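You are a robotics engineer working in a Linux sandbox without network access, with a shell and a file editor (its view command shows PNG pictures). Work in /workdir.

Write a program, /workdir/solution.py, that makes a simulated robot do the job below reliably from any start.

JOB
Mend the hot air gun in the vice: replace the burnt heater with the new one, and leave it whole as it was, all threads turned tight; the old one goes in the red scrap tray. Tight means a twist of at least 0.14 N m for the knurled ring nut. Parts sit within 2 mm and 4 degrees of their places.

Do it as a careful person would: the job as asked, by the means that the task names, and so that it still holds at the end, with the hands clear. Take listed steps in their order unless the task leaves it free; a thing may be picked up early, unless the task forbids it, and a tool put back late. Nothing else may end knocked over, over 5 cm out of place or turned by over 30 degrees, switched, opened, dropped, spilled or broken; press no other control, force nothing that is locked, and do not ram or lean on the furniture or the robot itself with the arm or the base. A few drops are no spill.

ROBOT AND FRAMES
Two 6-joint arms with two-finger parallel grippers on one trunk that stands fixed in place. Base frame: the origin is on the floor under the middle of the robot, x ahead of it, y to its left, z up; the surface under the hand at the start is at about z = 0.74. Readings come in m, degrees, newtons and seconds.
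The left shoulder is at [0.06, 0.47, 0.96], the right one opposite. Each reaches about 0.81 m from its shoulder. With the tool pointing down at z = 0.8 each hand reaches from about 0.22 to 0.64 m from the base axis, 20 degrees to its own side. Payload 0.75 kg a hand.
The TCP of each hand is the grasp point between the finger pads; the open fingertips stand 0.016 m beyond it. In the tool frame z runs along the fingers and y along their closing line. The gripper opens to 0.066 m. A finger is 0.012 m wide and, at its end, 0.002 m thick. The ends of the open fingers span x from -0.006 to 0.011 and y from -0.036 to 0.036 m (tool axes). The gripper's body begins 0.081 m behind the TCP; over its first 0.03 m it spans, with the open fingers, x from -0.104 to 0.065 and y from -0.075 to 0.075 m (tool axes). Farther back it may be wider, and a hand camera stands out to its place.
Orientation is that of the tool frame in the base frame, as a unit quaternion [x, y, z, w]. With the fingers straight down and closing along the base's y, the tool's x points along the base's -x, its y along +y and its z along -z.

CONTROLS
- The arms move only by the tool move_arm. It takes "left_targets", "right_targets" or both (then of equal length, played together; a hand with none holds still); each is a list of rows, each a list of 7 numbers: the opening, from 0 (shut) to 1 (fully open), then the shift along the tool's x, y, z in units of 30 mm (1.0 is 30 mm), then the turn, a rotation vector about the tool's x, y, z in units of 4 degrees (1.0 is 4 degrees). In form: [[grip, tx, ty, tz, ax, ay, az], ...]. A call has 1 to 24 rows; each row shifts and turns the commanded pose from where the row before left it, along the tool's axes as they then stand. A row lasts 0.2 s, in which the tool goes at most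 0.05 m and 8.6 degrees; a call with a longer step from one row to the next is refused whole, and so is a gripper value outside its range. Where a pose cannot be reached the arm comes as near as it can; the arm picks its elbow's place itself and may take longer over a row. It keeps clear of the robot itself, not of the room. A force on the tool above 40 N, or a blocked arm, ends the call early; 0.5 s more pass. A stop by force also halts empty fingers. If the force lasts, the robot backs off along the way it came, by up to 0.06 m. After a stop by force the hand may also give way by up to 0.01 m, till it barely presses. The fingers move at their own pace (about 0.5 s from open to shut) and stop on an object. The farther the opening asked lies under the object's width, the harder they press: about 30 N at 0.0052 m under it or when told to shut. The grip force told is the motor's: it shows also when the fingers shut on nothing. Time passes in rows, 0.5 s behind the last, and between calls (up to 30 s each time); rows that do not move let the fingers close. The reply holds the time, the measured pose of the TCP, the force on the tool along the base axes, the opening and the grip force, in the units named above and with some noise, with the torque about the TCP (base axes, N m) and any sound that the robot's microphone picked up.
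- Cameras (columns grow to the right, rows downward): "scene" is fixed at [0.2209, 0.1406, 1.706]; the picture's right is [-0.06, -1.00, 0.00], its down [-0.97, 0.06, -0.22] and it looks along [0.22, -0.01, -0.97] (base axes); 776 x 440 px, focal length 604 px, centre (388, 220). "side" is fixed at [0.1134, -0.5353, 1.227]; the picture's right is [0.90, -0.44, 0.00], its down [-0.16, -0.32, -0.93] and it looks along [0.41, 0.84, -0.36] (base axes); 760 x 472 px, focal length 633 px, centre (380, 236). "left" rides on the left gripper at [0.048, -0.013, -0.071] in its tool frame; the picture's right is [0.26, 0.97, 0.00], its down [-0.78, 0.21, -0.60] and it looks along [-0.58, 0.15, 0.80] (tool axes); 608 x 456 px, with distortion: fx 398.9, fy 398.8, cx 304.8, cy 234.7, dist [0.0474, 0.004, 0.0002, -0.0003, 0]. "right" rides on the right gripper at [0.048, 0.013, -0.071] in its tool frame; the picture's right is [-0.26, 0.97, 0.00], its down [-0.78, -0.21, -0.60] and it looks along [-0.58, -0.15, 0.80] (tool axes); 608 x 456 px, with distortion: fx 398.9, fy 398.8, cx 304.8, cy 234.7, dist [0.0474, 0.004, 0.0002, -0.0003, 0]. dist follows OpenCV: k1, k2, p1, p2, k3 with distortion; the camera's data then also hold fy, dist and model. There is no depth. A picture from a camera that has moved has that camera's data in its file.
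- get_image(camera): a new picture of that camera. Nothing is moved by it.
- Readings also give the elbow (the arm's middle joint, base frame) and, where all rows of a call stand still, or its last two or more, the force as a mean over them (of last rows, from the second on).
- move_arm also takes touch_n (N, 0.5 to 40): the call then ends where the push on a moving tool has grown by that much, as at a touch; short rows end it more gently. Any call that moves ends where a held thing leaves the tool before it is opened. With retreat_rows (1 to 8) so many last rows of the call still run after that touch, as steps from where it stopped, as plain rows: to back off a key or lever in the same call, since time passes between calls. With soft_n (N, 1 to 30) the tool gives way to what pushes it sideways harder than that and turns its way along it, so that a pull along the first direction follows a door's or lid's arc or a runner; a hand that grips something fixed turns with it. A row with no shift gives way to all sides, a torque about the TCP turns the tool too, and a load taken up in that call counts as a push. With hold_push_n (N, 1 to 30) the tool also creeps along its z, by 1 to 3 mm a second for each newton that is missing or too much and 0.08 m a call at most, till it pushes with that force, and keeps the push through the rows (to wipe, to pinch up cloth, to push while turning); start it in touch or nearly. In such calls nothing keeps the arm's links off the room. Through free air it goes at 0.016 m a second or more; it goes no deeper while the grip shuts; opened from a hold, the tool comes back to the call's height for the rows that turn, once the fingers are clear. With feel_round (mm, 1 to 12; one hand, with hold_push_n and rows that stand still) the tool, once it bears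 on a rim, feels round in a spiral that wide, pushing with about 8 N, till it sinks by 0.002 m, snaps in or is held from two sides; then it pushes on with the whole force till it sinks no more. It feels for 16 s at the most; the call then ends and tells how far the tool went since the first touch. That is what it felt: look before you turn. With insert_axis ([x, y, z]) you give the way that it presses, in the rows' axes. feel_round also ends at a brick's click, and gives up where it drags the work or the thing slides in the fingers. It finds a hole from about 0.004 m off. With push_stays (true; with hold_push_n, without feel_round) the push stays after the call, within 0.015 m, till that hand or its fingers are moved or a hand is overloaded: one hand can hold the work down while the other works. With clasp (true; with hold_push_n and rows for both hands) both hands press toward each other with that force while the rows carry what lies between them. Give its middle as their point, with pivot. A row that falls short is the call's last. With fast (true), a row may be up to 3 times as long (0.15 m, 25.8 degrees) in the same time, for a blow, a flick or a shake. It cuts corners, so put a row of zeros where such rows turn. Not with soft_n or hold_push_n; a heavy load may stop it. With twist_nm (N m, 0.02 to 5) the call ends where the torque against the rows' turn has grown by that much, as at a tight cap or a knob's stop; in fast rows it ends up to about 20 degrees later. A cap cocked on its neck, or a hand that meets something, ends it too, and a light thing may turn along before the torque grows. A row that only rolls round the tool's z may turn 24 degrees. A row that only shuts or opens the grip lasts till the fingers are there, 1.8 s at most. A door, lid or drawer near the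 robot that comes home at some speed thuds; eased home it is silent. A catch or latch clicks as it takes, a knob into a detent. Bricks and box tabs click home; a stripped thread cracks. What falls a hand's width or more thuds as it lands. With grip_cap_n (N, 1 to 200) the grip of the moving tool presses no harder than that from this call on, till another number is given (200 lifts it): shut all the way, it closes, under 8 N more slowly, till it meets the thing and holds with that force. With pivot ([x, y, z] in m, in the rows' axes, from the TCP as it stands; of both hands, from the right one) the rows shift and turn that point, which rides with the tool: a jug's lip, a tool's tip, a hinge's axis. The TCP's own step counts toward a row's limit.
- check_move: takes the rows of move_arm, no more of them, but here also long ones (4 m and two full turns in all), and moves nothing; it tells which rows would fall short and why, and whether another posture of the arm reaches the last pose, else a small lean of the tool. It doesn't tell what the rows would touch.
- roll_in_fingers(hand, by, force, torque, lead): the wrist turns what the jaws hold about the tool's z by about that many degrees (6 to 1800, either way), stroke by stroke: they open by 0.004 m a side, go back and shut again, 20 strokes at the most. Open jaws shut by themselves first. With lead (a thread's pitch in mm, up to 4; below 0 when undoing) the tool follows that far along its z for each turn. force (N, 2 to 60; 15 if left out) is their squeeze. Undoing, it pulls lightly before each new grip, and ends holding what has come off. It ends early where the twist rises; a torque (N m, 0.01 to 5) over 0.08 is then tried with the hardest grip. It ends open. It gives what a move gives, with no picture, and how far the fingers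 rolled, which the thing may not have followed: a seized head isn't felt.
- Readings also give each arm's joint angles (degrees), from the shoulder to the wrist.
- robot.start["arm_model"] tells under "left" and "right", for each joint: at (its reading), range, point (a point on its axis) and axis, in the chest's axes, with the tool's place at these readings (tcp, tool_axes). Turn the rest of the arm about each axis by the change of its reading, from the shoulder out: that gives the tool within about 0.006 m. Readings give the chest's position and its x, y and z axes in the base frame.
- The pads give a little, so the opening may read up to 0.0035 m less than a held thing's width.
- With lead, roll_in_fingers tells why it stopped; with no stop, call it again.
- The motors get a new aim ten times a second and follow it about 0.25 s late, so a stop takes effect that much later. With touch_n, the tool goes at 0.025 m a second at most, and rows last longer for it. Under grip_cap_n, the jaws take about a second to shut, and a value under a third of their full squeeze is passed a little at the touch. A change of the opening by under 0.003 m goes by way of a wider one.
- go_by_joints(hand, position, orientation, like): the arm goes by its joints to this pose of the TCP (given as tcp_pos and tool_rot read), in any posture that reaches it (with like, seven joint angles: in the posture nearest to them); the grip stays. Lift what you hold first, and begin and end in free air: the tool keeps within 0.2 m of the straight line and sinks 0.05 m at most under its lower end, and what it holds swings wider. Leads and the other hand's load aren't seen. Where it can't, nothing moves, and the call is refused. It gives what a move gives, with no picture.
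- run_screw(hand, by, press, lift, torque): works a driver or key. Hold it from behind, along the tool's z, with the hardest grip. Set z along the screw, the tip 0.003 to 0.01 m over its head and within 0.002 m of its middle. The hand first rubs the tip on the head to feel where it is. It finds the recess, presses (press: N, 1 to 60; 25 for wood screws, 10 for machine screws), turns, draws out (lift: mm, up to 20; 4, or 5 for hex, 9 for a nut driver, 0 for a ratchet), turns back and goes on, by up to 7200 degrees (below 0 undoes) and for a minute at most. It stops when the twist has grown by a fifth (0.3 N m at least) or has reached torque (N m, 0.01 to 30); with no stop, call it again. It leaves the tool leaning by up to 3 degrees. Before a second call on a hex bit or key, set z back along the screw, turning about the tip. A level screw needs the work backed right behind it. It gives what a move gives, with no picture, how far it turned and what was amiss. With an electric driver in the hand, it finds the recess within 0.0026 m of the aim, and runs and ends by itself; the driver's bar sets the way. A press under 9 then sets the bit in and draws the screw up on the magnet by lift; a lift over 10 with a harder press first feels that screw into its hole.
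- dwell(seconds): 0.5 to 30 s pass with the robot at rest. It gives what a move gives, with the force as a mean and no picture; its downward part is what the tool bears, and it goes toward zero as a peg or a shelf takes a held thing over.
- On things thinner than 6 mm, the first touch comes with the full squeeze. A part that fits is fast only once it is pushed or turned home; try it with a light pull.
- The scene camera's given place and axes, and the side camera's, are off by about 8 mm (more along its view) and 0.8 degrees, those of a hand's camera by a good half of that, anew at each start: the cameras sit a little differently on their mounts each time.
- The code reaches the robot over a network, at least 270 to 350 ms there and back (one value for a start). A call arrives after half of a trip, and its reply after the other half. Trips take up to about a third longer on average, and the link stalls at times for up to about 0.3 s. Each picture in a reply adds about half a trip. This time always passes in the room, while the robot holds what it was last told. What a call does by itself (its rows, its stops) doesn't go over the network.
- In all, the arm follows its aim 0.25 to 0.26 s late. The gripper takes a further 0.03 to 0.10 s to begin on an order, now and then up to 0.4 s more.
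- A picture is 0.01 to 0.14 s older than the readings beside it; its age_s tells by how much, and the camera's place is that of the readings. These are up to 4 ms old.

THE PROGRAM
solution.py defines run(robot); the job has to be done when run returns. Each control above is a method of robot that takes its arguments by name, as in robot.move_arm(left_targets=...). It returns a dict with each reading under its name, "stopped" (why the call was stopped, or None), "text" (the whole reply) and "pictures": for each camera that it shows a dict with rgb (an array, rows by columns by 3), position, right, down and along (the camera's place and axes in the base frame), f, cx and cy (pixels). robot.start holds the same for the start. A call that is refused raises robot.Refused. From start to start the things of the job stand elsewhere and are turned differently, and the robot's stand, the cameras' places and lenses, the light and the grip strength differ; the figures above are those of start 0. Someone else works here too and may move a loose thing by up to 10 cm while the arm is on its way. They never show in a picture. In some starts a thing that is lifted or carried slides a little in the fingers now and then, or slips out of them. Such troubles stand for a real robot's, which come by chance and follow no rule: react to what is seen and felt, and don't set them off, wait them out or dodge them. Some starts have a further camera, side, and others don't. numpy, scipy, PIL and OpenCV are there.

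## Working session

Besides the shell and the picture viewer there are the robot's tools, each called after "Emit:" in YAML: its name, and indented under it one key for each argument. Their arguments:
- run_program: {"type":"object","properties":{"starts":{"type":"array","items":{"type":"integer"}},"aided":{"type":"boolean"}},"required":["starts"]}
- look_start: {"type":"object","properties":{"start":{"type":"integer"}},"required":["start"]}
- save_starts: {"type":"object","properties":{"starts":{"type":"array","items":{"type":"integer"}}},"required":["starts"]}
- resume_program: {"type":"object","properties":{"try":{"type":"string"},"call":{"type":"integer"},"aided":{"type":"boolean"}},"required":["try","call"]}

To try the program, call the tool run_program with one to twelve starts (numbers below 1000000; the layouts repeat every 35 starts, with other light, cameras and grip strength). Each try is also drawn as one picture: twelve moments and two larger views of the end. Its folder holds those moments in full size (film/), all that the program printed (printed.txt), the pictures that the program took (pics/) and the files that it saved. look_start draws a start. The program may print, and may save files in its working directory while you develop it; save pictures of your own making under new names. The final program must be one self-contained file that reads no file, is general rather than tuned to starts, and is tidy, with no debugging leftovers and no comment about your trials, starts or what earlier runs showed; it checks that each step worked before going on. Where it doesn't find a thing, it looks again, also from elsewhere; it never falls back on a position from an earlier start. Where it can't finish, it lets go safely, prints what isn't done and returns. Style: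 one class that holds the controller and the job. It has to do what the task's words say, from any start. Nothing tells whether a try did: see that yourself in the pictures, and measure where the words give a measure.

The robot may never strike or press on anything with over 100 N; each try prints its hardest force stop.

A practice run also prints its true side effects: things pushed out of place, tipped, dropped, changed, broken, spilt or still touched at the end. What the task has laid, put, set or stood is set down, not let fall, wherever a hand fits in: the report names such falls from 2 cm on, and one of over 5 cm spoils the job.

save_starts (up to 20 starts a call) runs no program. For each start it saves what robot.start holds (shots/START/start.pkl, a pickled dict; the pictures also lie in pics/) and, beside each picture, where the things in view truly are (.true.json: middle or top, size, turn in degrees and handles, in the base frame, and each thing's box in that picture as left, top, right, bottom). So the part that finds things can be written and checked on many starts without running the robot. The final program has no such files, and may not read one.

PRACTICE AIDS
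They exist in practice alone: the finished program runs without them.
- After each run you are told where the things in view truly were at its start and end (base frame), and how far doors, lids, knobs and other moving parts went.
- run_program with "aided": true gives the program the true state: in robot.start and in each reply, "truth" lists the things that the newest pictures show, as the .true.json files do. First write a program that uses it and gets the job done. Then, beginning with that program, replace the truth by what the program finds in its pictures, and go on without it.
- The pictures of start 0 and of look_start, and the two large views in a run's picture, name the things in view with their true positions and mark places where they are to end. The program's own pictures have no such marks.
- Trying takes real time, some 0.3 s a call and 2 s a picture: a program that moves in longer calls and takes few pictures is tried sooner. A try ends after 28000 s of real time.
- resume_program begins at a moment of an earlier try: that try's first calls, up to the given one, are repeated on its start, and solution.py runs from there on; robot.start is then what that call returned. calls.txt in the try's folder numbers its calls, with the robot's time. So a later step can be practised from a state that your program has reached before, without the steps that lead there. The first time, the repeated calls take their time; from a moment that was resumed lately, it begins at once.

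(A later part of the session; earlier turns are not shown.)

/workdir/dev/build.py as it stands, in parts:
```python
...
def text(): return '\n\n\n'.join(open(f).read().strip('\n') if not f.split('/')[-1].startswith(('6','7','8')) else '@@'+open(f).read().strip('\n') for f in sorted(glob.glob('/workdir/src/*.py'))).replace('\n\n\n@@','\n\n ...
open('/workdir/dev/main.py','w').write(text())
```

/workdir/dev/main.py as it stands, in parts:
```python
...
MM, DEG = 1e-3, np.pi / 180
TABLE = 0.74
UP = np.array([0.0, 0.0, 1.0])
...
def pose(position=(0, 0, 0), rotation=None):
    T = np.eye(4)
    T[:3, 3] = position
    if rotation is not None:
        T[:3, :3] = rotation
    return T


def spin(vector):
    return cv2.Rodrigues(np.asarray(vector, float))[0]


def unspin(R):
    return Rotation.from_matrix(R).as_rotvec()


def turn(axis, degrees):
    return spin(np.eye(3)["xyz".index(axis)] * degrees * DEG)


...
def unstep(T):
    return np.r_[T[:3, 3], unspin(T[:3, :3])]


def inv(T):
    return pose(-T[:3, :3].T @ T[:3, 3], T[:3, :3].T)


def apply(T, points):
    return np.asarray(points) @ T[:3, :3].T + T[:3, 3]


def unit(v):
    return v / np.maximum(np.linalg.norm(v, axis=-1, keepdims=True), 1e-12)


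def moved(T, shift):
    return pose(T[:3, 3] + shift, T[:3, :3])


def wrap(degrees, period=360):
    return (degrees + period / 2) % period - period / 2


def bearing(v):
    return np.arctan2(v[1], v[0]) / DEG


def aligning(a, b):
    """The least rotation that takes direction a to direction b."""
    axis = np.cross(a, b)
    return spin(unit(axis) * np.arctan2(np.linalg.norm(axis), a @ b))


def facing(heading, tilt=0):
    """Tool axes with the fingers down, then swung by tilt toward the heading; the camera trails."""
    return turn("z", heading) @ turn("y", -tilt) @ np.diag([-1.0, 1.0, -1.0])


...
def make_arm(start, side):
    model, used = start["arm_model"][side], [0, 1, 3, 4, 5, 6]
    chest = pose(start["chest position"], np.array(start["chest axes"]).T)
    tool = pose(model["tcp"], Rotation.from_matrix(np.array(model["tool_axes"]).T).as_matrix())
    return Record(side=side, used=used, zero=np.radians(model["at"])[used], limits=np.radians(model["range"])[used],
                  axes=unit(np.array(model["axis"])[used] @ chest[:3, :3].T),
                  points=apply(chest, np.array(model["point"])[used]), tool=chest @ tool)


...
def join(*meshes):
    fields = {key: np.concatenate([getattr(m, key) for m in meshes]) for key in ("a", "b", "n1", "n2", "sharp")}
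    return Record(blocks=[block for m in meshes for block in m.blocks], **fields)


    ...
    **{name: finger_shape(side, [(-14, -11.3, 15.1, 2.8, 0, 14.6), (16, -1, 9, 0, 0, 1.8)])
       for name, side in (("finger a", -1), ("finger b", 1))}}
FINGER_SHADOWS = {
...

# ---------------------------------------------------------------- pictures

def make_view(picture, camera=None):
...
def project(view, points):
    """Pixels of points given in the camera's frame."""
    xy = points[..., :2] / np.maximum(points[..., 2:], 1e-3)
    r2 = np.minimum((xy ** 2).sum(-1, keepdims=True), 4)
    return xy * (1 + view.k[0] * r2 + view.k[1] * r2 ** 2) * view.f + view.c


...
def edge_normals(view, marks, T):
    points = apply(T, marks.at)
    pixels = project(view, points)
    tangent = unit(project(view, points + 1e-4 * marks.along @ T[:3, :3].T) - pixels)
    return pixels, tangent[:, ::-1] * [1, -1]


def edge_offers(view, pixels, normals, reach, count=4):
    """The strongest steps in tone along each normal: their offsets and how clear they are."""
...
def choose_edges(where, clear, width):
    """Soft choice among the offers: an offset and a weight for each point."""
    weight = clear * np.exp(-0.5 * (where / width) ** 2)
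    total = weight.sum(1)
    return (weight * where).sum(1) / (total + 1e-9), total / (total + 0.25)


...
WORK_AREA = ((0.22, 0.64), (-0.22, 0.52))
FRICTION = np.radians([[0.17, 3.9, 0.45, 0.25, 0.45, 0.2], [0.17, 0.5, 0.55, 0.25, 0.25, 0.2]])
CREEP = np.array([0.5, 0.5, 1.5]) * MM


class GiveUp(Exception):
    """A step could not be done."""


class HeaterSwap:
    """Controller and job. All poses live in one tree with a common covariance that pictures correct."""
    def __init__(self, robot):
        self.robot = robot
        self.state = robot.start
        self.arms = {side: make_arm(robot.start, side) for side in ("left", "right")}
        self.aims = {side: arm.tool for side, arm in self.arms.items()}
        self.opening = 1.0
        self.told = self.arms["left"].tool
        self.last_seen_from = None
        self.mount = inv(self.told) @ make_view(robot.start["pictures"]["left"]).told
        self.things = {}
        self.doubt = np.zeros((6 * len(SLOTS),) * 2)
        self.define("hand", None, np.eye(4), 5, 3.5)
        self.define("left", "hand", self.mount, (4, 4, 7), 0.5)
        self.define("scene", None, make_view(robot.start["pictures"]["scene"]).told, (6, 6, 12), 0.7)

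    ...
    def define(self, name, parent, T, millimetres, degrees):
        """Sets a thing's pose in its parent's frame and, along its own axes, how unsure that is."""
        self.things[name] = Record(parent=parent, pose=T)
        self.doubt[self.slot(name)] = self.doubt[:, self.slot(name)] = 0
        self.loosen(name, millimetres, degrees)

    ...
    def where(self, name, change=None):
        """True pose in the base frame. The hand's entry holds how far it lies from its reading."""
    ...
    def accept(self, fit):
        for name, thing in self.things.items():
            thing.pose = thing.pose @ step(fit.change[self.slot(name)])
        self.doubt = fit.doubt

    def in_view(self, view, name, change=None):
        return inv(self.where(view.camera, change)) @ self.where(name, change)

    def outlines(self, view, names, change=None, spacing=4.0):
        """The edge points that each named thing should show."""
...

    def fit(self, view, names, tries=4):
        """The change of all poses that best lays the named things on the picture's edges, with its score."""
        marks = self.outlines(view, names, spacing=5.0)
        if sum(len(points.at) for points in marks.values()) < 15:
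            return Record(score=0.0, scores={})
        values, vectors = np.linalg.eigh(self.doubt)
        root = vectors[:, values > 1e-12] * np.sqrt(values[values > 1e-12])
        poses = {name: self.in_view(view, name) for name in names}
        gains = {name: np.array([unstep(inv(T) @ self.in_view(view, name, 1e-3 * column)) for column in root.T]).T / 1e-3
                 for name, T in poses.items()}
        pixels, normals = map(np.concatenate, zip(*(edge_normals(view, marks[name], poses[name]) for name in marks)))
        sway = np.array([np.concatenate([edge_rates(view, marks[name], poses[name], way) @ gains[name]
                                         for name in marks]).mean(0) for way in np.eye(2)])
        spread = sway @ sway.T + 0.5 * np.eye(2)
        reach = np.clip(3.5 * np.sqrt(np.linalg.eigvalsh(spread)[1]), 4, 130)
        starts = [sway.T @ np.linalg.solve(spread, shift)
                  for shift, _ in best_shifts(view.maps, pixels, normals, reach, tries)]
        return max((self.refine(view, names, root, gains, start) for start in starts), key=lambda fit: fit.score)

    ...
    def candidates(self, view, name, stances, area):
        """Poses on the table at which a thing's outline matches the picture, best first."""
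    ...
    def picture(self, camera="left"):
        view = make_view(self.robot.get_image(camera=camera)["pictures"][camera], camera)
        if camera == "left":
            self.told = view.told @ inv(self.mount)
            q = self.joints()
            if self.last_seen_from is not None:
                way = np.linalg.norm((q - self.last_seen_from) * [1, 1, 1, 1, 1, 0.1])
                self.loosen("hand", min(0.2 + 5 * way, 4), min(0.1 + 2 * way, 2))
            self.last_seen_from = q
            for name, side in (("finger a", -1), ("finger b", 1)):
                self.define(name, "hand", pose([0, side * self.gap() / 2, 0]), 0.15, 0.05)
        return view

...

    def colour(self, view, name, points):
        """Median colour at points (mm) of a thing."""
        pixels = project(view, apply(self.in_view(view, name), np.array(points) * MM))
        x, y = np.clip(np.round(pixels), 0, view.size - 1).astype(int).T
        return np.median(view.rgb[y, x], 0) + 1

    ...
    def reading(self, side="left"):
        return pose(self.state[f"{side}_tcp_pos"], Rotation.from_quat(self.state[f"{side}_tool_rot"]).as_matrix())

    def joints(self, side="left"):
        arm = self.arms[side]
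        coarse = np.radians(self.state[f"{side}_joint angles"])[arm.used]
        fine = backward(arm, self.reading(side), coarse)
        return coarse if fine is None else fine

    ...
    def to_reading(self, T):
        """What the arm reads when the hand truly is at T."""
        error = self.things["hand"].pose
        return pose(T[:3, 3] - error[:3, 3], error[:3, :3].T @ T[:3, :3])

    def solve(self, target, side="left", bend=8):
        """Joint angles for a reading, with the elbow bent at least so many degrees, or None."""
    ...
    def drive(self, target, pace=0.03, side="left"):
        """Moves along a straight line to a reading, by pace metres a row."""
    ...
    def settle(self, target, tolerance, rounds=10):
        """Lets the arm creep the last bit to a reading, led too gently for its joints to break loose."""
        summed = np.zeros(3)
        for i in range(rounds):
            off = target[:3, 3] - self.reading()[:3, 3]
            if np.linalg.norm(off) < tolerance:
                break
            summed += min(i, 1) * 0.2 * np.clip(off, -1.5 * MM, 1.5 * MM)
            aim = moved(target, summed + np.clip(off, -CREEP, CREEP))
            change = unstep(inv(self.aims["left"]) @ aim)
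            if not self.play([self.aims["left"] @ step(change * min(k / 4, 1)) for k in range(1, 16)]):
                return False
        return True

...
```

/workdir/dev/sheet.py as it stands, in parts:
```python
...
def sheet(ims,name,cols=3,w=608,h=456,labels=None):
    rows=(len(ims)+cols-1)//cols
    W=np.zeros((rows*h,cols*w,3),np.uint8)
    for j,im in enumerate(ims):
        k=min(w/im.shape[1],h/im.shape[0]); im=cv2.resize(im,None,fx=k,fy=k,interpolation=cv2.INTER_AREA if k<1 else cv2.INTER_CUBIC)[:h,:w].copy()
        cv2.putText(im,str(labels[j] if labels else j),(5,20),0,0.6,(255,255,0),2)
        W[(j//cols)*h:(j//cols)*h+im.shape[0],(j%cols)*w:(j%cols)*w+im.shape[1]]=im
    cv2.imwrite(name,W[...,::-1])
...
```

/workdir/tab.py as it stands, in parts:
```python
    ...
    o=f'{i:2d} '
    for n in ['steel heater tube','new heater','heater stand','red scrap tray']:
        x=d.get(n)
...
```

View /workdir/pics/z.png

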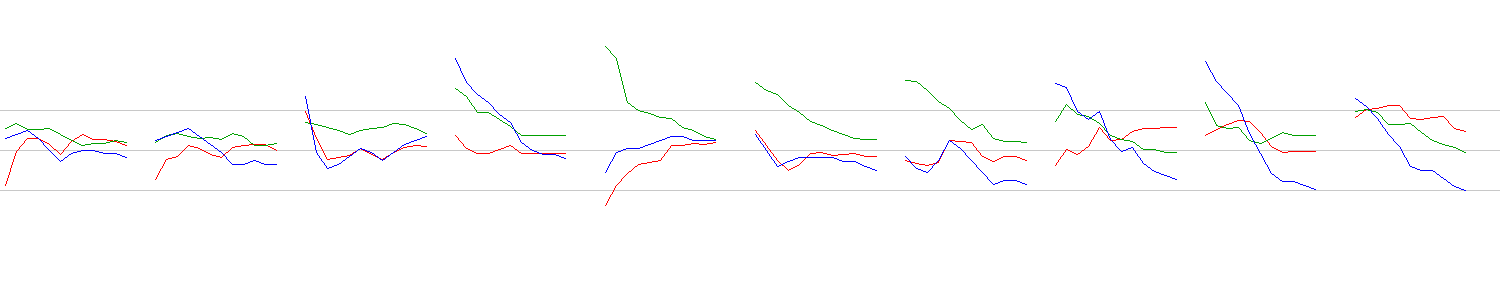

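```bash
cd /workdir; python3 - <<'E'
import re
def sub(f,a,b):
    s=open(f).read(); assert a in s,(f,a); open(f,'w').write(s.replace(a,b))
sub('src/70_move.py',"summed += min(i, 1) * 0.2 * np.clip(off, -1.5 * MM, 1.5 * MM)","summed += min(i, 1) * 0.15 * np.clip(off, -1.5 * MM, 1.5 * MM)")
sub('src/70_move.py',"np.clip(off, -CREEP, CREEP)","np.clip(2 * off, -CREEP, CREEP)")
sub('src/50_class.py',"[0.5, 0.5, 1.5]","[0.8, 0.8, 1.5]")
sub('src/60_estimate.py',"def fit(self, view, names, tries=4):","def fit(self, view, names, farthest=130):")
sub('src/60_estimate.py',"4, 130)","4, farthest)")
sub('src/60_estimate.py',"reach, tries)","reach, 1 + min(int(reach / 8), 4))")
sub('src/50_class.py',"        self.opening = 1.0\n","        self.opening = 1.0\n        self.held = None\n")
s=open('src/61_see.py').read()
s=s[:s.index('    def colour(')]+'''    def colour(self, view, name, points, change=None):
        """Median colour at points (mm) of a thing."""
        pixels = project(view, apply(self.in_view(view, name, change), np.array(points) * MM))
        x, y = np.clip(np.round(pixels), 0, view.size - 1).astype(int).T
        return np.median(view.rgb[y, x], 0) + 1

    def search(self, view, name, area=WORK_AREA):
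        """Looks all over the table for the vice, the stand or the tray, and sets its pose if it shows."""
        former, doubt, best = self.things.get(name), self.doubt.copy(), None
        inside, around, suits = COLOURS[name]
        for T in self.candidates(view, name, [pose(rotation=turn("z", yaw)) for yaw in range(0, 360, 10)], area):
            self.define(name, None, T, (30, 30, 0.3), (0.1, 0.1, 6))
            fit = self.fit(view, [name], farthest=4)
            if fit.score > (best.score if best else 0.5) and suits(*(self.colour(view, name, points, fit.change)
                                                                     for points in (inside, around))):
                best, best.thing = fit, self.things[name]
        self.doubt = doubt
        del self.things[name]
        if best or former:
            self.things[name] = best.thing if best else former
        if best:
            self.accept(best)
        return best is not None
'''
open('src/61_see.py','w').write(s)
open('src/30_models.py','a').write('''

def grid(xs, ys, z):
    return [(x, y, z) for x in xs for y in ys]


# Points on and around a thing (mm), and a test of the two colours seen there.
COLOURS = {
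    "vice": (grid((-31, 31), (-40, -20, 0, 20, 40), 10), grid((-50, 50), (-40, -20, 0, 20, 40), 0),
             lambda on, around: 0.25 < on.sum() / around.sum() < 0.85),
    "stand": (grid((-40, -25, 25, 40), (-15, 0, 15), 6), grid((-60, -30, 0, 30, 60), (-35, 35), 0),
              lambda on, around: on.sum() > 1.1 * around.sum()),
    "tray": (grid((-25, 0, 25), (-40, 0, 40), 4), grid((-65, 65), (-40, 0, 40), 0),
             lambda on, around: on[0] / on[1] > 1.4 * around[0] / around[1])}

# Balls (x, y, z, radius in mm) that cover each thing, and boxes that cover the gripper above its fingers.
BALLS = {name: np.array(balls) * MM for name, balls in {
    "vice": [(0, 0, 60, 20), (0, 0, 80, 20), (0, 0, 97, 19), (0, -28, 35, 30), (0, 28, 35, 30), (0, -62, 36, 14)],
    "tray": [(*point, 12) for point in grid((-46, 46), range(-60, 61, 20), 17) + grid((-23, 0, 23), (-61, 61), 17)],
    "stand": [(0, 0, 3, 22), (60, 0, 3, 22), (-60, 0, 15, 13)],
    "tube": [(0, 0, z, 13) for z in range(8, 66, 14)] + [(0, 0, 80, 7)],
    "nut": [(x, y, 7, 11) for x, y, _ in grid((-7, 7), (-7, 7), 0)],
    **dict.fromkeys(("old", "new"), [(0, 0, z, 10) for z in range(8, 60, 10)])}.items()}
GRIPPER = np.array([((-104, -75, -200), (65, 75, -81)), ((32, -30, -90), (64, 4, -55))]) * MM
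''')
E
cat > src/71_plan.py <<'E'
    def obstacles(self, spare=()):
        return np.vstack([np.c_[apply(self.where(name), balls[:, :3]), balls[:, 3]] for name, balls in BALLS.items()
                          if name in self.things and name not in spare and not self.carried(name)])

    def carried(self, name):
        parent = self.things[name].parent
        return parent == "hand" or parent is not None and self.carried(parent)

    def clearance(self, poses, spare=()):
        """Least room between the hand with its load, at any of these poses, and the table or a thing."""
        balls, half = self.obstacles(spare), self.gap() / 2
        boxes = np.r_[GRIPPER, [((-0.025, -half - 0.035, -0.081), (0.03, half + 0.035, -0.03)),
                                ((-0.012, -half - 0.012, -0.03), (0.015, half + 0.012, -0.005)),
                                ((-0.004, -half - 0.005, -0.005), (0.011, half + 0.005, 0.016))]]
        load = [(apply(inv(self.where("hand")) @ self.where(name), own[:, :3]), own[:, 3])
                for name, own in BALLS.items() if name in self.things and self.carried(name)]
        room = 1.0
        for T in poses:
            centres = apply(inv(T), balls[:, :3])[:, None]
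            outside = np.linalg.norm(centres - np.clip(centres, boxes[:, 0], boxes[:, 1]), axis=2)
            lowest = T[2, 3] + (boxes * T[2, :3]).min(1).sum(1)
            room = min(room, (outside - balls[:, 3:]).min(), lowest.min() - TABLE)
            for points, radii in load:
                room = min(room, (np.linalg.norm(centres - points, axis=2) - radii - balls[:, 3:]).min())
        return room

    def outward(self, point):
        return bearing(point - self.arms["left"].points[0])

    def reachable(self, T, bend=20):
        q = self.solve(self.to_reading(T), bend=bend)
        return q is not None and q[4] > 12 * DEG

    def drawn_in(self, T):
        """The pose, shifted toward the shoulder as far as it takes to reach it."""
        inward = -turn("z", self.outward(T[:3, 3]))[:, 0]
        tried = (moved(T, inward * distance) for distance in np.arange(0, 0.3, 0.01))
        return next((pose_ for pose_ in tried if self.solve(self.to_reading(pose_), bend=15) is not None), T)

    def travel(self, T, tolerance=None):
        """Goes to a pose in free air, over whatever stands between."""
        here = self.where("hand")
        wanted = min(0.02, 0.8 * self.clearance([here, T]))
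        best, best_room = None, -1.0
        for level in np.r_[0, max(here[2, 3], T[2, 3]) + np.arange(0, 0.2, 0.02)]:
            stops = [self.drawn_in(moved(end, UP * (level - end[2, 3]))) for end in (here, T) if level > end[2, 3]] + [T]
            room = self.clearance([pose(a[:3, 3] + share * (b[:3, 3] - a[:3, 3]),
                                        a[:3, :3] @ spin(share * unspin(a[:3, :3].T @ b[:3, :3])))
                                   for a, b in zip([here] + stops, stops) for share in np.linspace(0.1, 1, 16)])
            if room > best_room:
                best, best_room = stops, room
            if room >= wanted:
                break
        return all(self.go(stop, tolerance if stop is T else None) for stop in best)
E
cat > src/80_job.py <<'E'
    # ------------------------------------------------------------ finding the things

    def overview(self):
        self.travel(pose((0.3, 0.47, 1.0), facing(0)))
        return self.picture("scene")

    def vantage(self, point, distance, swing=0):
        """A hand pose from which its camera sees the point between the fingers, from that far."""
        R = facing(self.outward(point) + swing)
        eye = apply(self.mount, distance * unit(np.array([0.05, -0.1, 1])))
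        return self.drawn_in(pose(point - R @ eye, R))

    def family(self, name):
        """The thing and all that sits on it."""
        return [name] + [member for child, thing in self.things.items() if thing.parent == name and child in BALLS
                         for member in self.family(child)]

    def survey(self):
        self.drive(pose((0.27, -0.35, 1.05), facing(0)), side="right")
        self.drive(pose((0.3, 0.47, 1.0), facing(0)))
        view = self.picture("scene")
        for name in ("vice", "stand", "tray"):
            if not self.search(view, name):
                raise GiveUp(f"the {name} was not found")
        self.define("tube", "vice", pose((0, 0, TUBE_SEAT)), 0.4, 0.3)
        self.define("nut", "vice", pose((0, 0, NUT_SEAT)), (0.3, 0.3, 0.7), 0.3)
        self.define("new", "stand", pose((0, 0, STAND_SEAT)), 0.4, (0.5, 0.5, 2))
        self.travel(self.vantage(apply(self.where("vice"), (0, 0, 0.05)), 0.3))
        for gap in (0.014, 0.035, 0.066):
            self.set_gap(gap)
            view = self.picture()
            self.see(view, "finger a", "finger b")
        self.see(view, *self.family("vice"))
        self.see(view, "tray")
        self.travel(self.vantage(apply(self.where("vice"), (0, 0, 0.07)), 0.18))
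        self.see(self.picture(), *self.family("vice"))

    # ------------------------------------------------------------ the ring nut

    def nut_pose(self, wrist=0):
        """Fingertips on the upper half of the nut, with the last joint at about that angle."""
        point = apply(self.where("nut"), (0, 0, NUT_HEIGHT + 0.0085))
        out = self.outward(point)
        for tilt in range(12):
            T = pose(point, facing(out, tilt) @ turn("z", -wrist))
            if self.solve(self.to_reading(T), bend=14) is not None:
                return T
        raise GiveUp("the nut is out of reach")

    def roll(self, degrees, pace=20, **options):
        """Turns the hand about its own axis; above 0 is anticlockwise from above."""
        n = int(abs(degrees) / pace) + 1
        return self.play([self.aims["left"] @ pose(rotation=turn("z", -degrees * k / n)) for k in range(1, n + 1)],
                         **options)

    def wrist(self):
        return self.joints()[5] / DEG

    def reach_nut(self):
        T = self.nut_pose()
        before = self.drawn_in(moved(T, 0.05 * T[:3, 0] + 0.03 * UP))
        self.set_gap(0.066)
        self.travel(before)
        self.see(self.picture(), *self.family("vice"))
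        self.go(moved(self.nut_pose(), 0.008 * UP), pace=0.01)
        self.see(self.picture(), *self.family("vice"))
        self.go(self.nut_pose(), 1 * MM, pace=0.005)
        self.see(self.picture(), *self.family("vice"))

    def pinch_nut(self, wrist, force):
        self.set_gap(0.05)
        self.roll(wrist - self.wrist())
        self.go(self.nut_pose(wrist), 1.5 * MM, pace=0.005)
        self.set_gap(0, grip_cap_n=force)
        if not 0.031 < self.gap() < 0.038:
            raise GiveUp("the fingers did not close on the nut")

    def undo_nut(self):
        self.reach_nut()
        for stroke in range(8):
            self.pinch_nut(-160, 25)
            self.roll(320)
            nut = self.things["nut"]
            nut.pose[2, 3] = min(nut.pose[2, 3] + PITCH * 320 / 360, NUT_FREE)
            if nut.pose[2, 3] >= NUT_FREE and self.comes_up():
                break
        else:
            raise GiveUp("the nut did not come off its thread")
        self.set_gap(0.055)
        self.roll(-self.wrist())

    def comes_up(self):
        """Pulls lightly, notes whether the hand rose, and goes back."""
        start = self.reading()
        self.drive(moved(start, 0.008 * UP), pace=0.002)
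        rise = self.reading()[2, 3] - start[2, 3]
        self.drive(start, pace=0.002)
        return rise > 0.005

    # ------------------------------------------------------------ taking and setting down

    def grip_pose(self, name, R):
        point = apply(self.where(name), (0, 0, GRIP_HEIGHT[name]))
        return pose(point - R @ PAD, R)

    def choose_grip(self, name, lift, also=lambda T: []):
        """The least tilted way to hold an upright thing that is in reach and leaves room."""
        out = self.outward(self.where(name)[:3, 3])
        ways = sorted(((swing, tilt) for swing in range(-60, 61, 15) for tilt in range(0, 61, 5)),
                      key=lambda way: way[1] + abs(way[0]) / 4)
        for swing, tilt in ways:
            T = self.grip_pose(name, facing(out + swing, tilt))
            poses = [T, moved(T, lift * UP), moved(T, -0.04 * T[:3, 2])]
            if all(map(self.reachable, poses + also(T))) and self.clearance(poses, self.family(name)) > 0.012:
                return T[:3, :3]
        raise GiveUp(f"there is no way to reach the {name}")

    def root(self, name):
        parent = self.things[name].parent
        return name if parent is None else self.root(parent)

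    def take(self, name, lift, also=lambda T: []):
        R = self.choose_grip(name, lift, also)
        self.set_gap(0.05)
        self.travel(self.drawn_in(moved(self.grip_pose(name, R), -0.05 * R[:, 2])))
        self.see(self.picture(), *self.family(self.root(name)))
        self.go(self.grip_pose(name, R), pace=0.01)
        self.see(self.picture(), *self.family(self.root(name)))
        self.go(self.grip_pose(name, R), 1 * MM, pace=0.004)
        self.set_gap(0, grip_cap_n=30)
        if not abs(self.gap() - WIDTH[name]) < 0.003:
            raise GiveUp(f"the fingers did not close on the {name}")
        held = inv(self.where("hand")) @ self.where(name)
        held[1, 3] = 0
        self.define(name, "hand", held, 1.2, 2)
        self.held = name
        self.go(moved(self.where("hand"), lift * UP), pace=0.004)
        self.see(self.picture(), *self.family(name))

    def bringing(self, goal):
        """The hand's pose that brings the held thing to the goal."""
        return goal @ inv(self.things[self.held].pose)

    def upright(self, position, heading):
        """The held thing upright at a position, turned so that the hand has that heading."""
        R = self.where(self.held)[:3, :3]
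        level = aligning(R[:, 2], UP)
        now = bearing(level @ self.where("hand")[:3, 1]) - 90
        return pose(position, turn("z", heading - now) @ level @ R)

    def release(self, parent=None, gap=0.045):
        name, T = self.held, self.where(self.held)
        self.set_gap(gap)
        self.held = None
        self.define(name, parent, inv(self.where(parent)) @ T, 1.5, 1.5)

    def park_tube(self):
        self.define("nut", "tube", inv(self.where("tube")) @ self.where("nut"), 0.5, 1)
        self.take("tube", 0.075)
        self.define("old", "vice", pose((0, 0, HEATER_SEAT)), 0.5, (1, 1, 3))
        spot = apply(self.where("vice"), (-0.11, 0.13, 0))
        heading = self.outward(spot)
        self.travel(self.bringing(self.upright(spot + 0.03 * UP, heading)))
        self.see(self.picture(), *self.family("tube"))
        self.go(self.bringing(self.upright(spot - 0.002 * UP, heading)), pace=0.004)
        self.release()
        T = self.where("tube")
        self.define("tube", None, pose((*T[:2, 3], TABLE)), (2, 2, 0.3), 0.5)
        self.define("nut", "tube", np.eye(4), 0.4, 0.5)
        self.see(self.picture(), *self.family("tube"))
        self.go(moved(self.where("hand"), 0.07 * UP), pace=0.015)

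    def scrap_old(self):
        self.take("old", 0.03)
        tray = self.where("tray")
        along = tray[:3, 1] * -np.sign(tray[1, 1])
        R = turn("z", bearing(along)) @ turn("y", -50) @ turn("z", -bearing(along))
        goal = self.upright(apply(tray, (0, 0, 0.007)) + 0.03 * along, bearing(along))
        goal[:3, :3] = R @ goal[:3, :3]
        self.travel(self.bringing(moved(goal, 0.05 * UP)))
        view = self.picture()
        self.see(view, "tray")
        self.see(view, "old")
        self.go(self.bringing(goal), pace=0.006)
        self.picture()
        self.release(gap=0.035)
        del self.things["old"]
        self.go(moved(self.where("hand"), 0.06 * UP), pace=0.015)
        self.picture()

    def socket_pose(self, R, height=0.0):
        """Where the heater belongs, turned the way that is nearest to R."""
        seat = self.where("vice") @ pose((0, 0, HEATER_SEAT + height))
        return seat if seat[:3, 0] @ R[:, 0] > 0 else seat @ pose(rotation=turn("z", 180))

    def take_new(self):
        self.set_gap(0.066)
        self.travel(self.vantage(apply(self.where("stand"), (0, 0, 0.03)), 0.22))
        self.see(self.picture(), *self.family("stand"))
        start = self.where("new")
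        self.take("new", 0.03, lambda T: [self.socket_pose(start[:3, :3], h) @ inv(start) @ T for h in (0, 0.04)])

    def hover_new(self):
        R = self.where("new")[:3, :3]
        self.travel(self.bringing(self.socket_pose(R, 0.04)))
        for height in (0.018, 0.011):
            view = self.picture()
            self.see(view, "new")
            self.see(view, "vice")
            self.go(self.bringing(self.socket_pose(R, height)), 0.5 * MM, pace=0.004)
        view = self.picture()
        self.see(view, "new")
        self.see(view, "vice")

    STEPS = ("survey", "undo_nut", "park_tube", "scrap_old", "take_new", "hover_new")
E
python3 - <<'E'
s=open('/workdir/src/50_class.py').read()
s=s.replace('''

class GiveUp''','''
# Heights over the table, and sizes, in metres.
HEATER_SEAT, TUBE_SEAT, NUT_SEAT, NUT_FREE, STAND_SEAT = 0.099, 0.108, 0.1025, 0.1072, 0.0086
NUT_HEIGHT, PITCH = 0.0143, 0.0015
GRIP_HEIGHT = {"tube": 0.048, "old": 0.052, "new": 0.052}
WIDTH = {"tube": 0.021, "old": 0.0163, "new": 0.0163}
PAD = np.array([0.002, 0, 0.002])


class GiveUp''')
open('/workdir/src/50_class.py','w').write(s)
E
cat > dev/debug.py <<'E'
import sys,os,pickle,time,traceback; sys.path.insert(0,'/workdir/dev')
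from main import *
np.set_printoptions(suppress=True,precision=1,linewidth=200)
SC=np.r_[[1000]*3,[1/DEG]*3]
TN={'tube':'steel heater tube','nut':'knurled ring nut','new':'new heater','old':'burnt heater','stand':'heater stand','tray':'red scrap tray'}
MID={'tube':.043,'nut':.0075,'new':.033,'old':.033,'stand':.013,'tray':.014}
def fmt(v): return '['+' '.join(f'{x:.1f}' for x in v)+']'
class Proxy:
    def __init__(s,r,owner): s._r=r; s._o=owner; s.start=r.start; s.Refused=getattr(r,'Refused',Exception)
    def __getattr__(s,n):
        f=getattr(s._r,n)
        def g(**k):
            r=f(**k); o=s._o; o.n+=1
            if n=='get_image': o.raw=r['pictures'][k['camera']]; o.truth={t['name']:t for t in r.get('truth') or []}; o.npic+=1
            else:
                e=[l for l in r['text'].split('\n') if l and not l.startswith(('right','chest','left','clock'))]
                if r['stopped'] or e: o.log('  !!',r['stopped'],e)
            return r
        return g
class Dbg(HeaterSwap):
    def __init__(s,robot):
        s.n=0; s.npic=0; s.truth={}; s.f=open('log.txt','w'); s.im=None
        s.robot=Proxy(robot,s)
        if 'arm_model' in robot.start and robot.start.get('clock',1)==0: super().__init__(s.robot)
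    def log(s,*a): print(s.n,*a,file=s.f,flush=True)
    def snap(s): return {k:v for k,v in s.__dict__.items() if k not in('robot','f','raw','im','state')}|{'state':{k:v for k,v in s.state.items() if k not in('pictures','truth')}}
    def check(s,name): pickle.dump(s.snap(),open(f'ck_{name}.pkl','wb')); s.log('=====',name,'t',s.state['clock'])
    def restore(s,path): s.__dict__.update(pickle.load(open(path,'rb')))
    def picture(s,camera='left'):
        v=super().picture(camera); os.makedirs('v',exist_ok=True)
        pickle.dump((s.snap(),s.raw,camera),open(f'v/{s.n}.pkl','wb'))
        s.im=(255*(s.raw['rgb']/255.)**0.7).astype(np.uint8); s.tag=s.n; cv2.imwrite(f'v/{s.n}.jpg',s.im[...,::-1]); return v
    def draw(s,view,names,change=None,bad=False):
        for n,m in s.outlines(view,names,change).items():
            px,nn=edge_normals(view,m,s.in_view(view,n,change)); d,w=choose_edges(*edge_offers(view,px,nn,3),1.2)
            for p,ww in zip(np.round(px).astype(int),w): s.im[p[1]:p[1]+2,p[0]:p[0]+2]=(255,0,0) if bad else (0,255,0) if ww>.4 else (255,0,255)
        cv2.imwrite(f'v/{s.tag}.jpg',s.im[...,::-1])
    def fit(s,view,names,**k):
        s.lastfit=f=super().fit(view,names,**k); return f
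    def terr(s,names):
        o=[]
        for n in names:
            t=s.truth.get(TN.get(n))
            if t and 'centre' in t:
                T=s.where(n); o.append(f"{n}{fmt((apply(T,(0,0,MID[n]))-t['centre'])*1000)}"+(f"y{wrap(bearing(T[:3,0])-90-t['yaw'],180):.0f}" if n in('new','old','stand','tray') else '')+f" t{np.degrees(np.arccos(min(1,T[2,2]))):.1f}/{t['tilt']}")
        return ' '.join(o)
    def see(s,view,*names,**k):
        ok=super().see(view,*names,**k); f=s.lastfit
        s.draw(view,names,None if ok else getattr(f,'change',None),not ok)
        s.log('see','OK' if ok else 'FAIL',f'{f.score:.2f} n{getattr(f,"count",0)} s{getattr(f,"strain",0):.0f}',' '.join(f'{n}:{v:.2f}' for n,v in f.scores.items()),
              'M'+fmt(unstep(inv(s.mount)@s.things['left'].pose)*SC) if 'finger a' in names else 'E'+fmt(unstep(s.things['hand'].pose)*SC),s.terr(names),
              'H'+fmt(unstep(pose(rotation=np.diag([-1.,1,-1]))@s.things[s.held].pose)[:3]*1000) if s.held in names else '')
        del s.lastfit; return ok
    def search(s,view,name,*a,**k):
        ok=super().search(view,name,*a,**k); s.log('search',name,ok,fmt(s.where(name)[:3,3]*1000) if ok else '',s.terr([name]) if ok else '')
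        if ok: s.draw(view,[name])
        return ok
    def go(s,T,tolerance=None,*a,**k):
        t=s.state['clock']; r=super().go(T,tolerance,*a,**k); H=s.where('hand')
        s.log('  go',fmt(T[:3,3]*1000),f'h{bearing(T[:3,1])-90:.0f} t{np.degrees(np.arccos(min(1,-T[2,2]))):.0f} err',fmt((H[:3,3]-T[:3,3])*1000),f'{np.linalg.norm(unspin(H[:3,:3].T@T[:3,:3]))/DEG:.1f}',f"{s.state['clock']-t:.0f}s F",fmt(s.state['left_wrist_force']),'' if r else 'STOP'); return r
    def set_gap(s,m,**k):
        r=super().set_gap(m,**k)
        if m==0: s.log('  grip',s.gap(),s.state['left_grasp_force'])
        return r
def play(robot,resume=None,steps=None,cls=Dbg):
    J=cls(robot); todo=list(J.STEPS)
    if resume:
        import glob
        J.restore(glob.glob(f'/workdir/runs/{resume[0]}/ck_{resume[1]}.pkl')[0]); todo=todo[todo.index(resume[1]):] if resume[1] in todo else []
    try:
        for name in steps or todo:
            if callable(name): name(J)
            else: J.check(name); getattr(J,name)()
        J.check('end')
    except Exception: J.log(traceback.format_exc()); print(traceback.format_exc()[-600:])
    return J
E
cat > dev/show.py <<'E'
import sys,glob,cv2; sys.path.insert(0,'/workdir/dev')
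from sheet import sheet
d=sorted(glob.glob(f'/workdir/runs/{sys.argv[1]}*'))[0]; have=sorted(int(f.split('/')[-1][:-4]) for f in glob.glob(d+'/v/*.jpg'))
idx=[]
for a in sys.argv[2].split(','):
    lo,hi=(a.split('-')*2)[:2]; idx+=[i for i in have if int(lo)<=i<=int(hi)]
cols=int(sys.argv[3]) if len(sys.argv)>3 else 3; w=int(sys.argv[4]) if len(sys.argv)>4 else 500
sheet([cv2.imread(f'{d}/v/{i}.jpg')[...,::-1] for i in idx],'/workdir/pics/z.png',cols,w,w*3//4,labels=idx)
E
python3 dev/build.py; cat > solution.py <<'E'
import sys; sys.path.insert(0,'/workdir/dev')
from debug import *
def run(robot): play(robot)
E
python3 -c "import solution"; cat > /tmp/c.py <<'E'
import sys,pickle,json,time; sys.path.insert(0,'/workdir/dev')
from main import *
np.set_printoptions(suppress=True,precision=2,linewidth=200)
for s in eval(sys.argv[1]):
    st=pickle.load(open(f'shots/{s}/start.pkl','rb')); J=HeaterSwap(Record(start=st)); v=make_view(st['pictures']['scene'],'scene')
    tr={}
    for c in ('side','left','right','scene'): tr.update({t['name']:t for t in json.load(open(f'shots/{s}/pics/000_{c}.true.json'))['things']})
    o=[]; t0=time.time()
    for n,tn in (('vice','steel heater tube'),('stand','heater stand'),('tray','red scrap tray')):
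        if tn not in tr: continue
        if J.search(v,n):
            T=J.where(n); a,b=[J.colour(v,n,p) for p in COLOURS[n][:2]]
            o.append(f"{n} {np.round((T[:2,3]-tr[tn]['centre'][:2])*1000).astype(int)} {wrap(bearing(T[:3,0])-90-tr[tn]['yaw'],180 if n=='tray' else 360):.0f} c{a.sum()/b.sum() if n!='tray' else a[0]/a[1]*b[1]/b[0]:.2f}")
        else: o.append(n+' NONE')
    print(s,*o,round(time.time()-t0))
E
python3 /tmp/c.py "range(35)"
```

```text
0 vice [ 12 -11] 0 c0.64 stand [ 14 -11] 1 c1.52 tray [ 14 -10] 0 c2.76 3
1 vice [9 7] -0 c0.58 stand [9 9] -1 c1.60 tray [12 12] -0 c2.41 3
2 vice [-3  8] -0 c0.61 stand [-1  7] 0 c1.54 tray [0 8] -0 c2.69 3
3 vice [ 3 -7] 0 c0.60 stand NONE tray [ 6 -1] 1 c2.57 3
4 vice [12 -2] 0 c0.58 stand [ 210 -257] 124 c1.72 tray [17  6] -0 c2.49 3
5 vice [-1  4] 0 c0.64 stand [0 3] 0 c1.57 tray [2 6] -1 c2.29 4
6 vice [-16   1] 0 c0.61 stand [-15   1] 1 c1.60 tray [-19   5] 0 c2.63 5
7 vice [-9 -1] -0 c0.62 stand [ 197 -165] 105 c1.69 tray [-7  2] -1 c2.63 4
8 vice [-3 11] -0 c0.63 stand [-1 12] 0 c1.63 tray NONE 4
9 vice NONE stand NONE tray [ 2 11] 1 c2.57 4
10 vice [14 10] -0 c0.70 stand NONE tray [-155 -438] -4 c1.96 4
11 vice [5 1] -0 c0.53 stand NONE tray [12  9] -1 c2.70 4
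12 vice [ 7 16] -1 c0.69 stand [ 7 17] 0 c1.55 tray [ 9 17] -1 c2.48 3
13 vice [-13  -1] -0 c0.64 stand [-13   2] -2 c1.67 tray [-27 -14] 88 c2.38 4
14 vice [10 -1] -0 c0.64 stand [10 -2] -0 c1.57 3
15 vice [-5  8] -1 c0.63 stand [-5  8] -1 c1.55 tray [-3  6] -0 c2.67 3
16 vice [-11   4] -0 c0.61 stand [-12   4] 0 c1.85 tray [-11   4] -0 c2.48 3
17 vice [ -1 -23] 0 c0.61 stand [ -1 -25] 180 c1.61 tray [  0 -22] -1 c2.68 2
18 vice [16  8] 0 c0.60 stand [16  7] -0 c1.64 tray [19  9] 0 c2.54 4
19 vice [ 1 10] -0 c0.68 stand [-1 12] -180 c1.60 tray [ 2 11] -1 c2.44 4
20 vice [-2 -2] -0 c0.54 stand [ 1 -2] -0 c1.66 tray [ 2 -3] 1 c2.24 4
21 vice [10 23] -1 c0.62 stand [ 8 24] -1 c1.64 tray [13 26] -1 c2.50 3
22 vice [-8 -4] -1 c0.60 stand [-8 -4] -0 c1.69 tray [-1 -2] -1 c2.57 3
23 vice [-1  3] 1 c0.59 stand [1 1] 1 c1.53 tray [-4  9] 1 c2.90 3
24 vice [ 12 -13] -0 c0.62 stand [  9 -13] -0 c1.67 tray [14 -6] -1 c2.80 4
25 vice [0 1] -0 c0.56 stand [1 2] -1 c1.56 tray [-15 -18] 90 c1.64 4
26 vice [ 7 -3] 1 c0.58 stand [248 126] -68 c1.33 tray NONE 2
27 vice [12 10] -0 c0.68 stand [14  9] 0 c1.86 tray [10  9] -1 c2.78 4
28 vice [ 14 -17] 0 c0.59 stand NONE tray [ 19 -11] -1 c2.52 4
29 vice [  0 -10] 0 c0.64 stand [  3 -10] -1 c1.64 tray [  3 -11] -0 c2.61 2
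30 vice [ 4 -7] -0 c0.58 stand [ 5 -7] -0 c1.82 tray [ 9 -1] -1 c2.58 3
31 vice [ 5 -3] -0 c0.65 stand [ 6 -1] -2 c1.56 tray NONE 2
32 vice [11 11] -0 c0.65 stand [12 12] -1 c1.85 tray [15 12] -1 c1.43 3
33 vice [12  5] 0 c0.66 stand [14  5] -0 c1.63 tray [-122 -426] 88 c1.87 3
34 vice [-1  5] -1 c0.60 stand [296  57] 66 c1.23 tray [2 6] -2 c2.57 3
```

```bash
cd /workdir; ls; wc -l src/*.py dev/*.py; cat solution.py; cat dev/build.py
```

```text
dev
pics
runs
shots
solution.py
src
start0
tab.py
   111 src/10_math.py
    49 src/20_mesh.py
    77 src/30_models.py
   135 src/40_vision.py
    38 src/50_class.py
   107 src/60_estimate.py
    43 src/61_see.py
    99 src/70_move.py
    54 src/71_plan.py
   215 src/80_job.py
    83 dev/ba.py
     3 dev/build.py
    76 dev/debug.py
    21 dev/fing0.py
     8 dev/fing1.py
    23 dev/fing2.py
    34 dev/geo1.py
    18 dev/geo2.py
    20 dev/kin.py
    68 dev/lib.py
   941 dev/main.py
    48 dev/models.py
    32 dev/rect.py
    18 dev/sheet.py
     8 dev/show.py
   222 dev/vis.py
  2551 total
import sys; sys.path.insert(0,'/workdir/dev')
from debug import *
def run(robot): play(robot)
import glob,sys
def text(): return '\n\n\n'.join(open(f).read().strip('\n') if not f.split('/')[-1].startswith(('6','7','8')) else '@@'+open(f).read().strip('\n') for f in sorted(glob.glob('/workdir/src/*.py'))).replace('\n\n\n@@','\n\n')+'\n'
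open('/workdir/dev/main.py','w').write(text())
```

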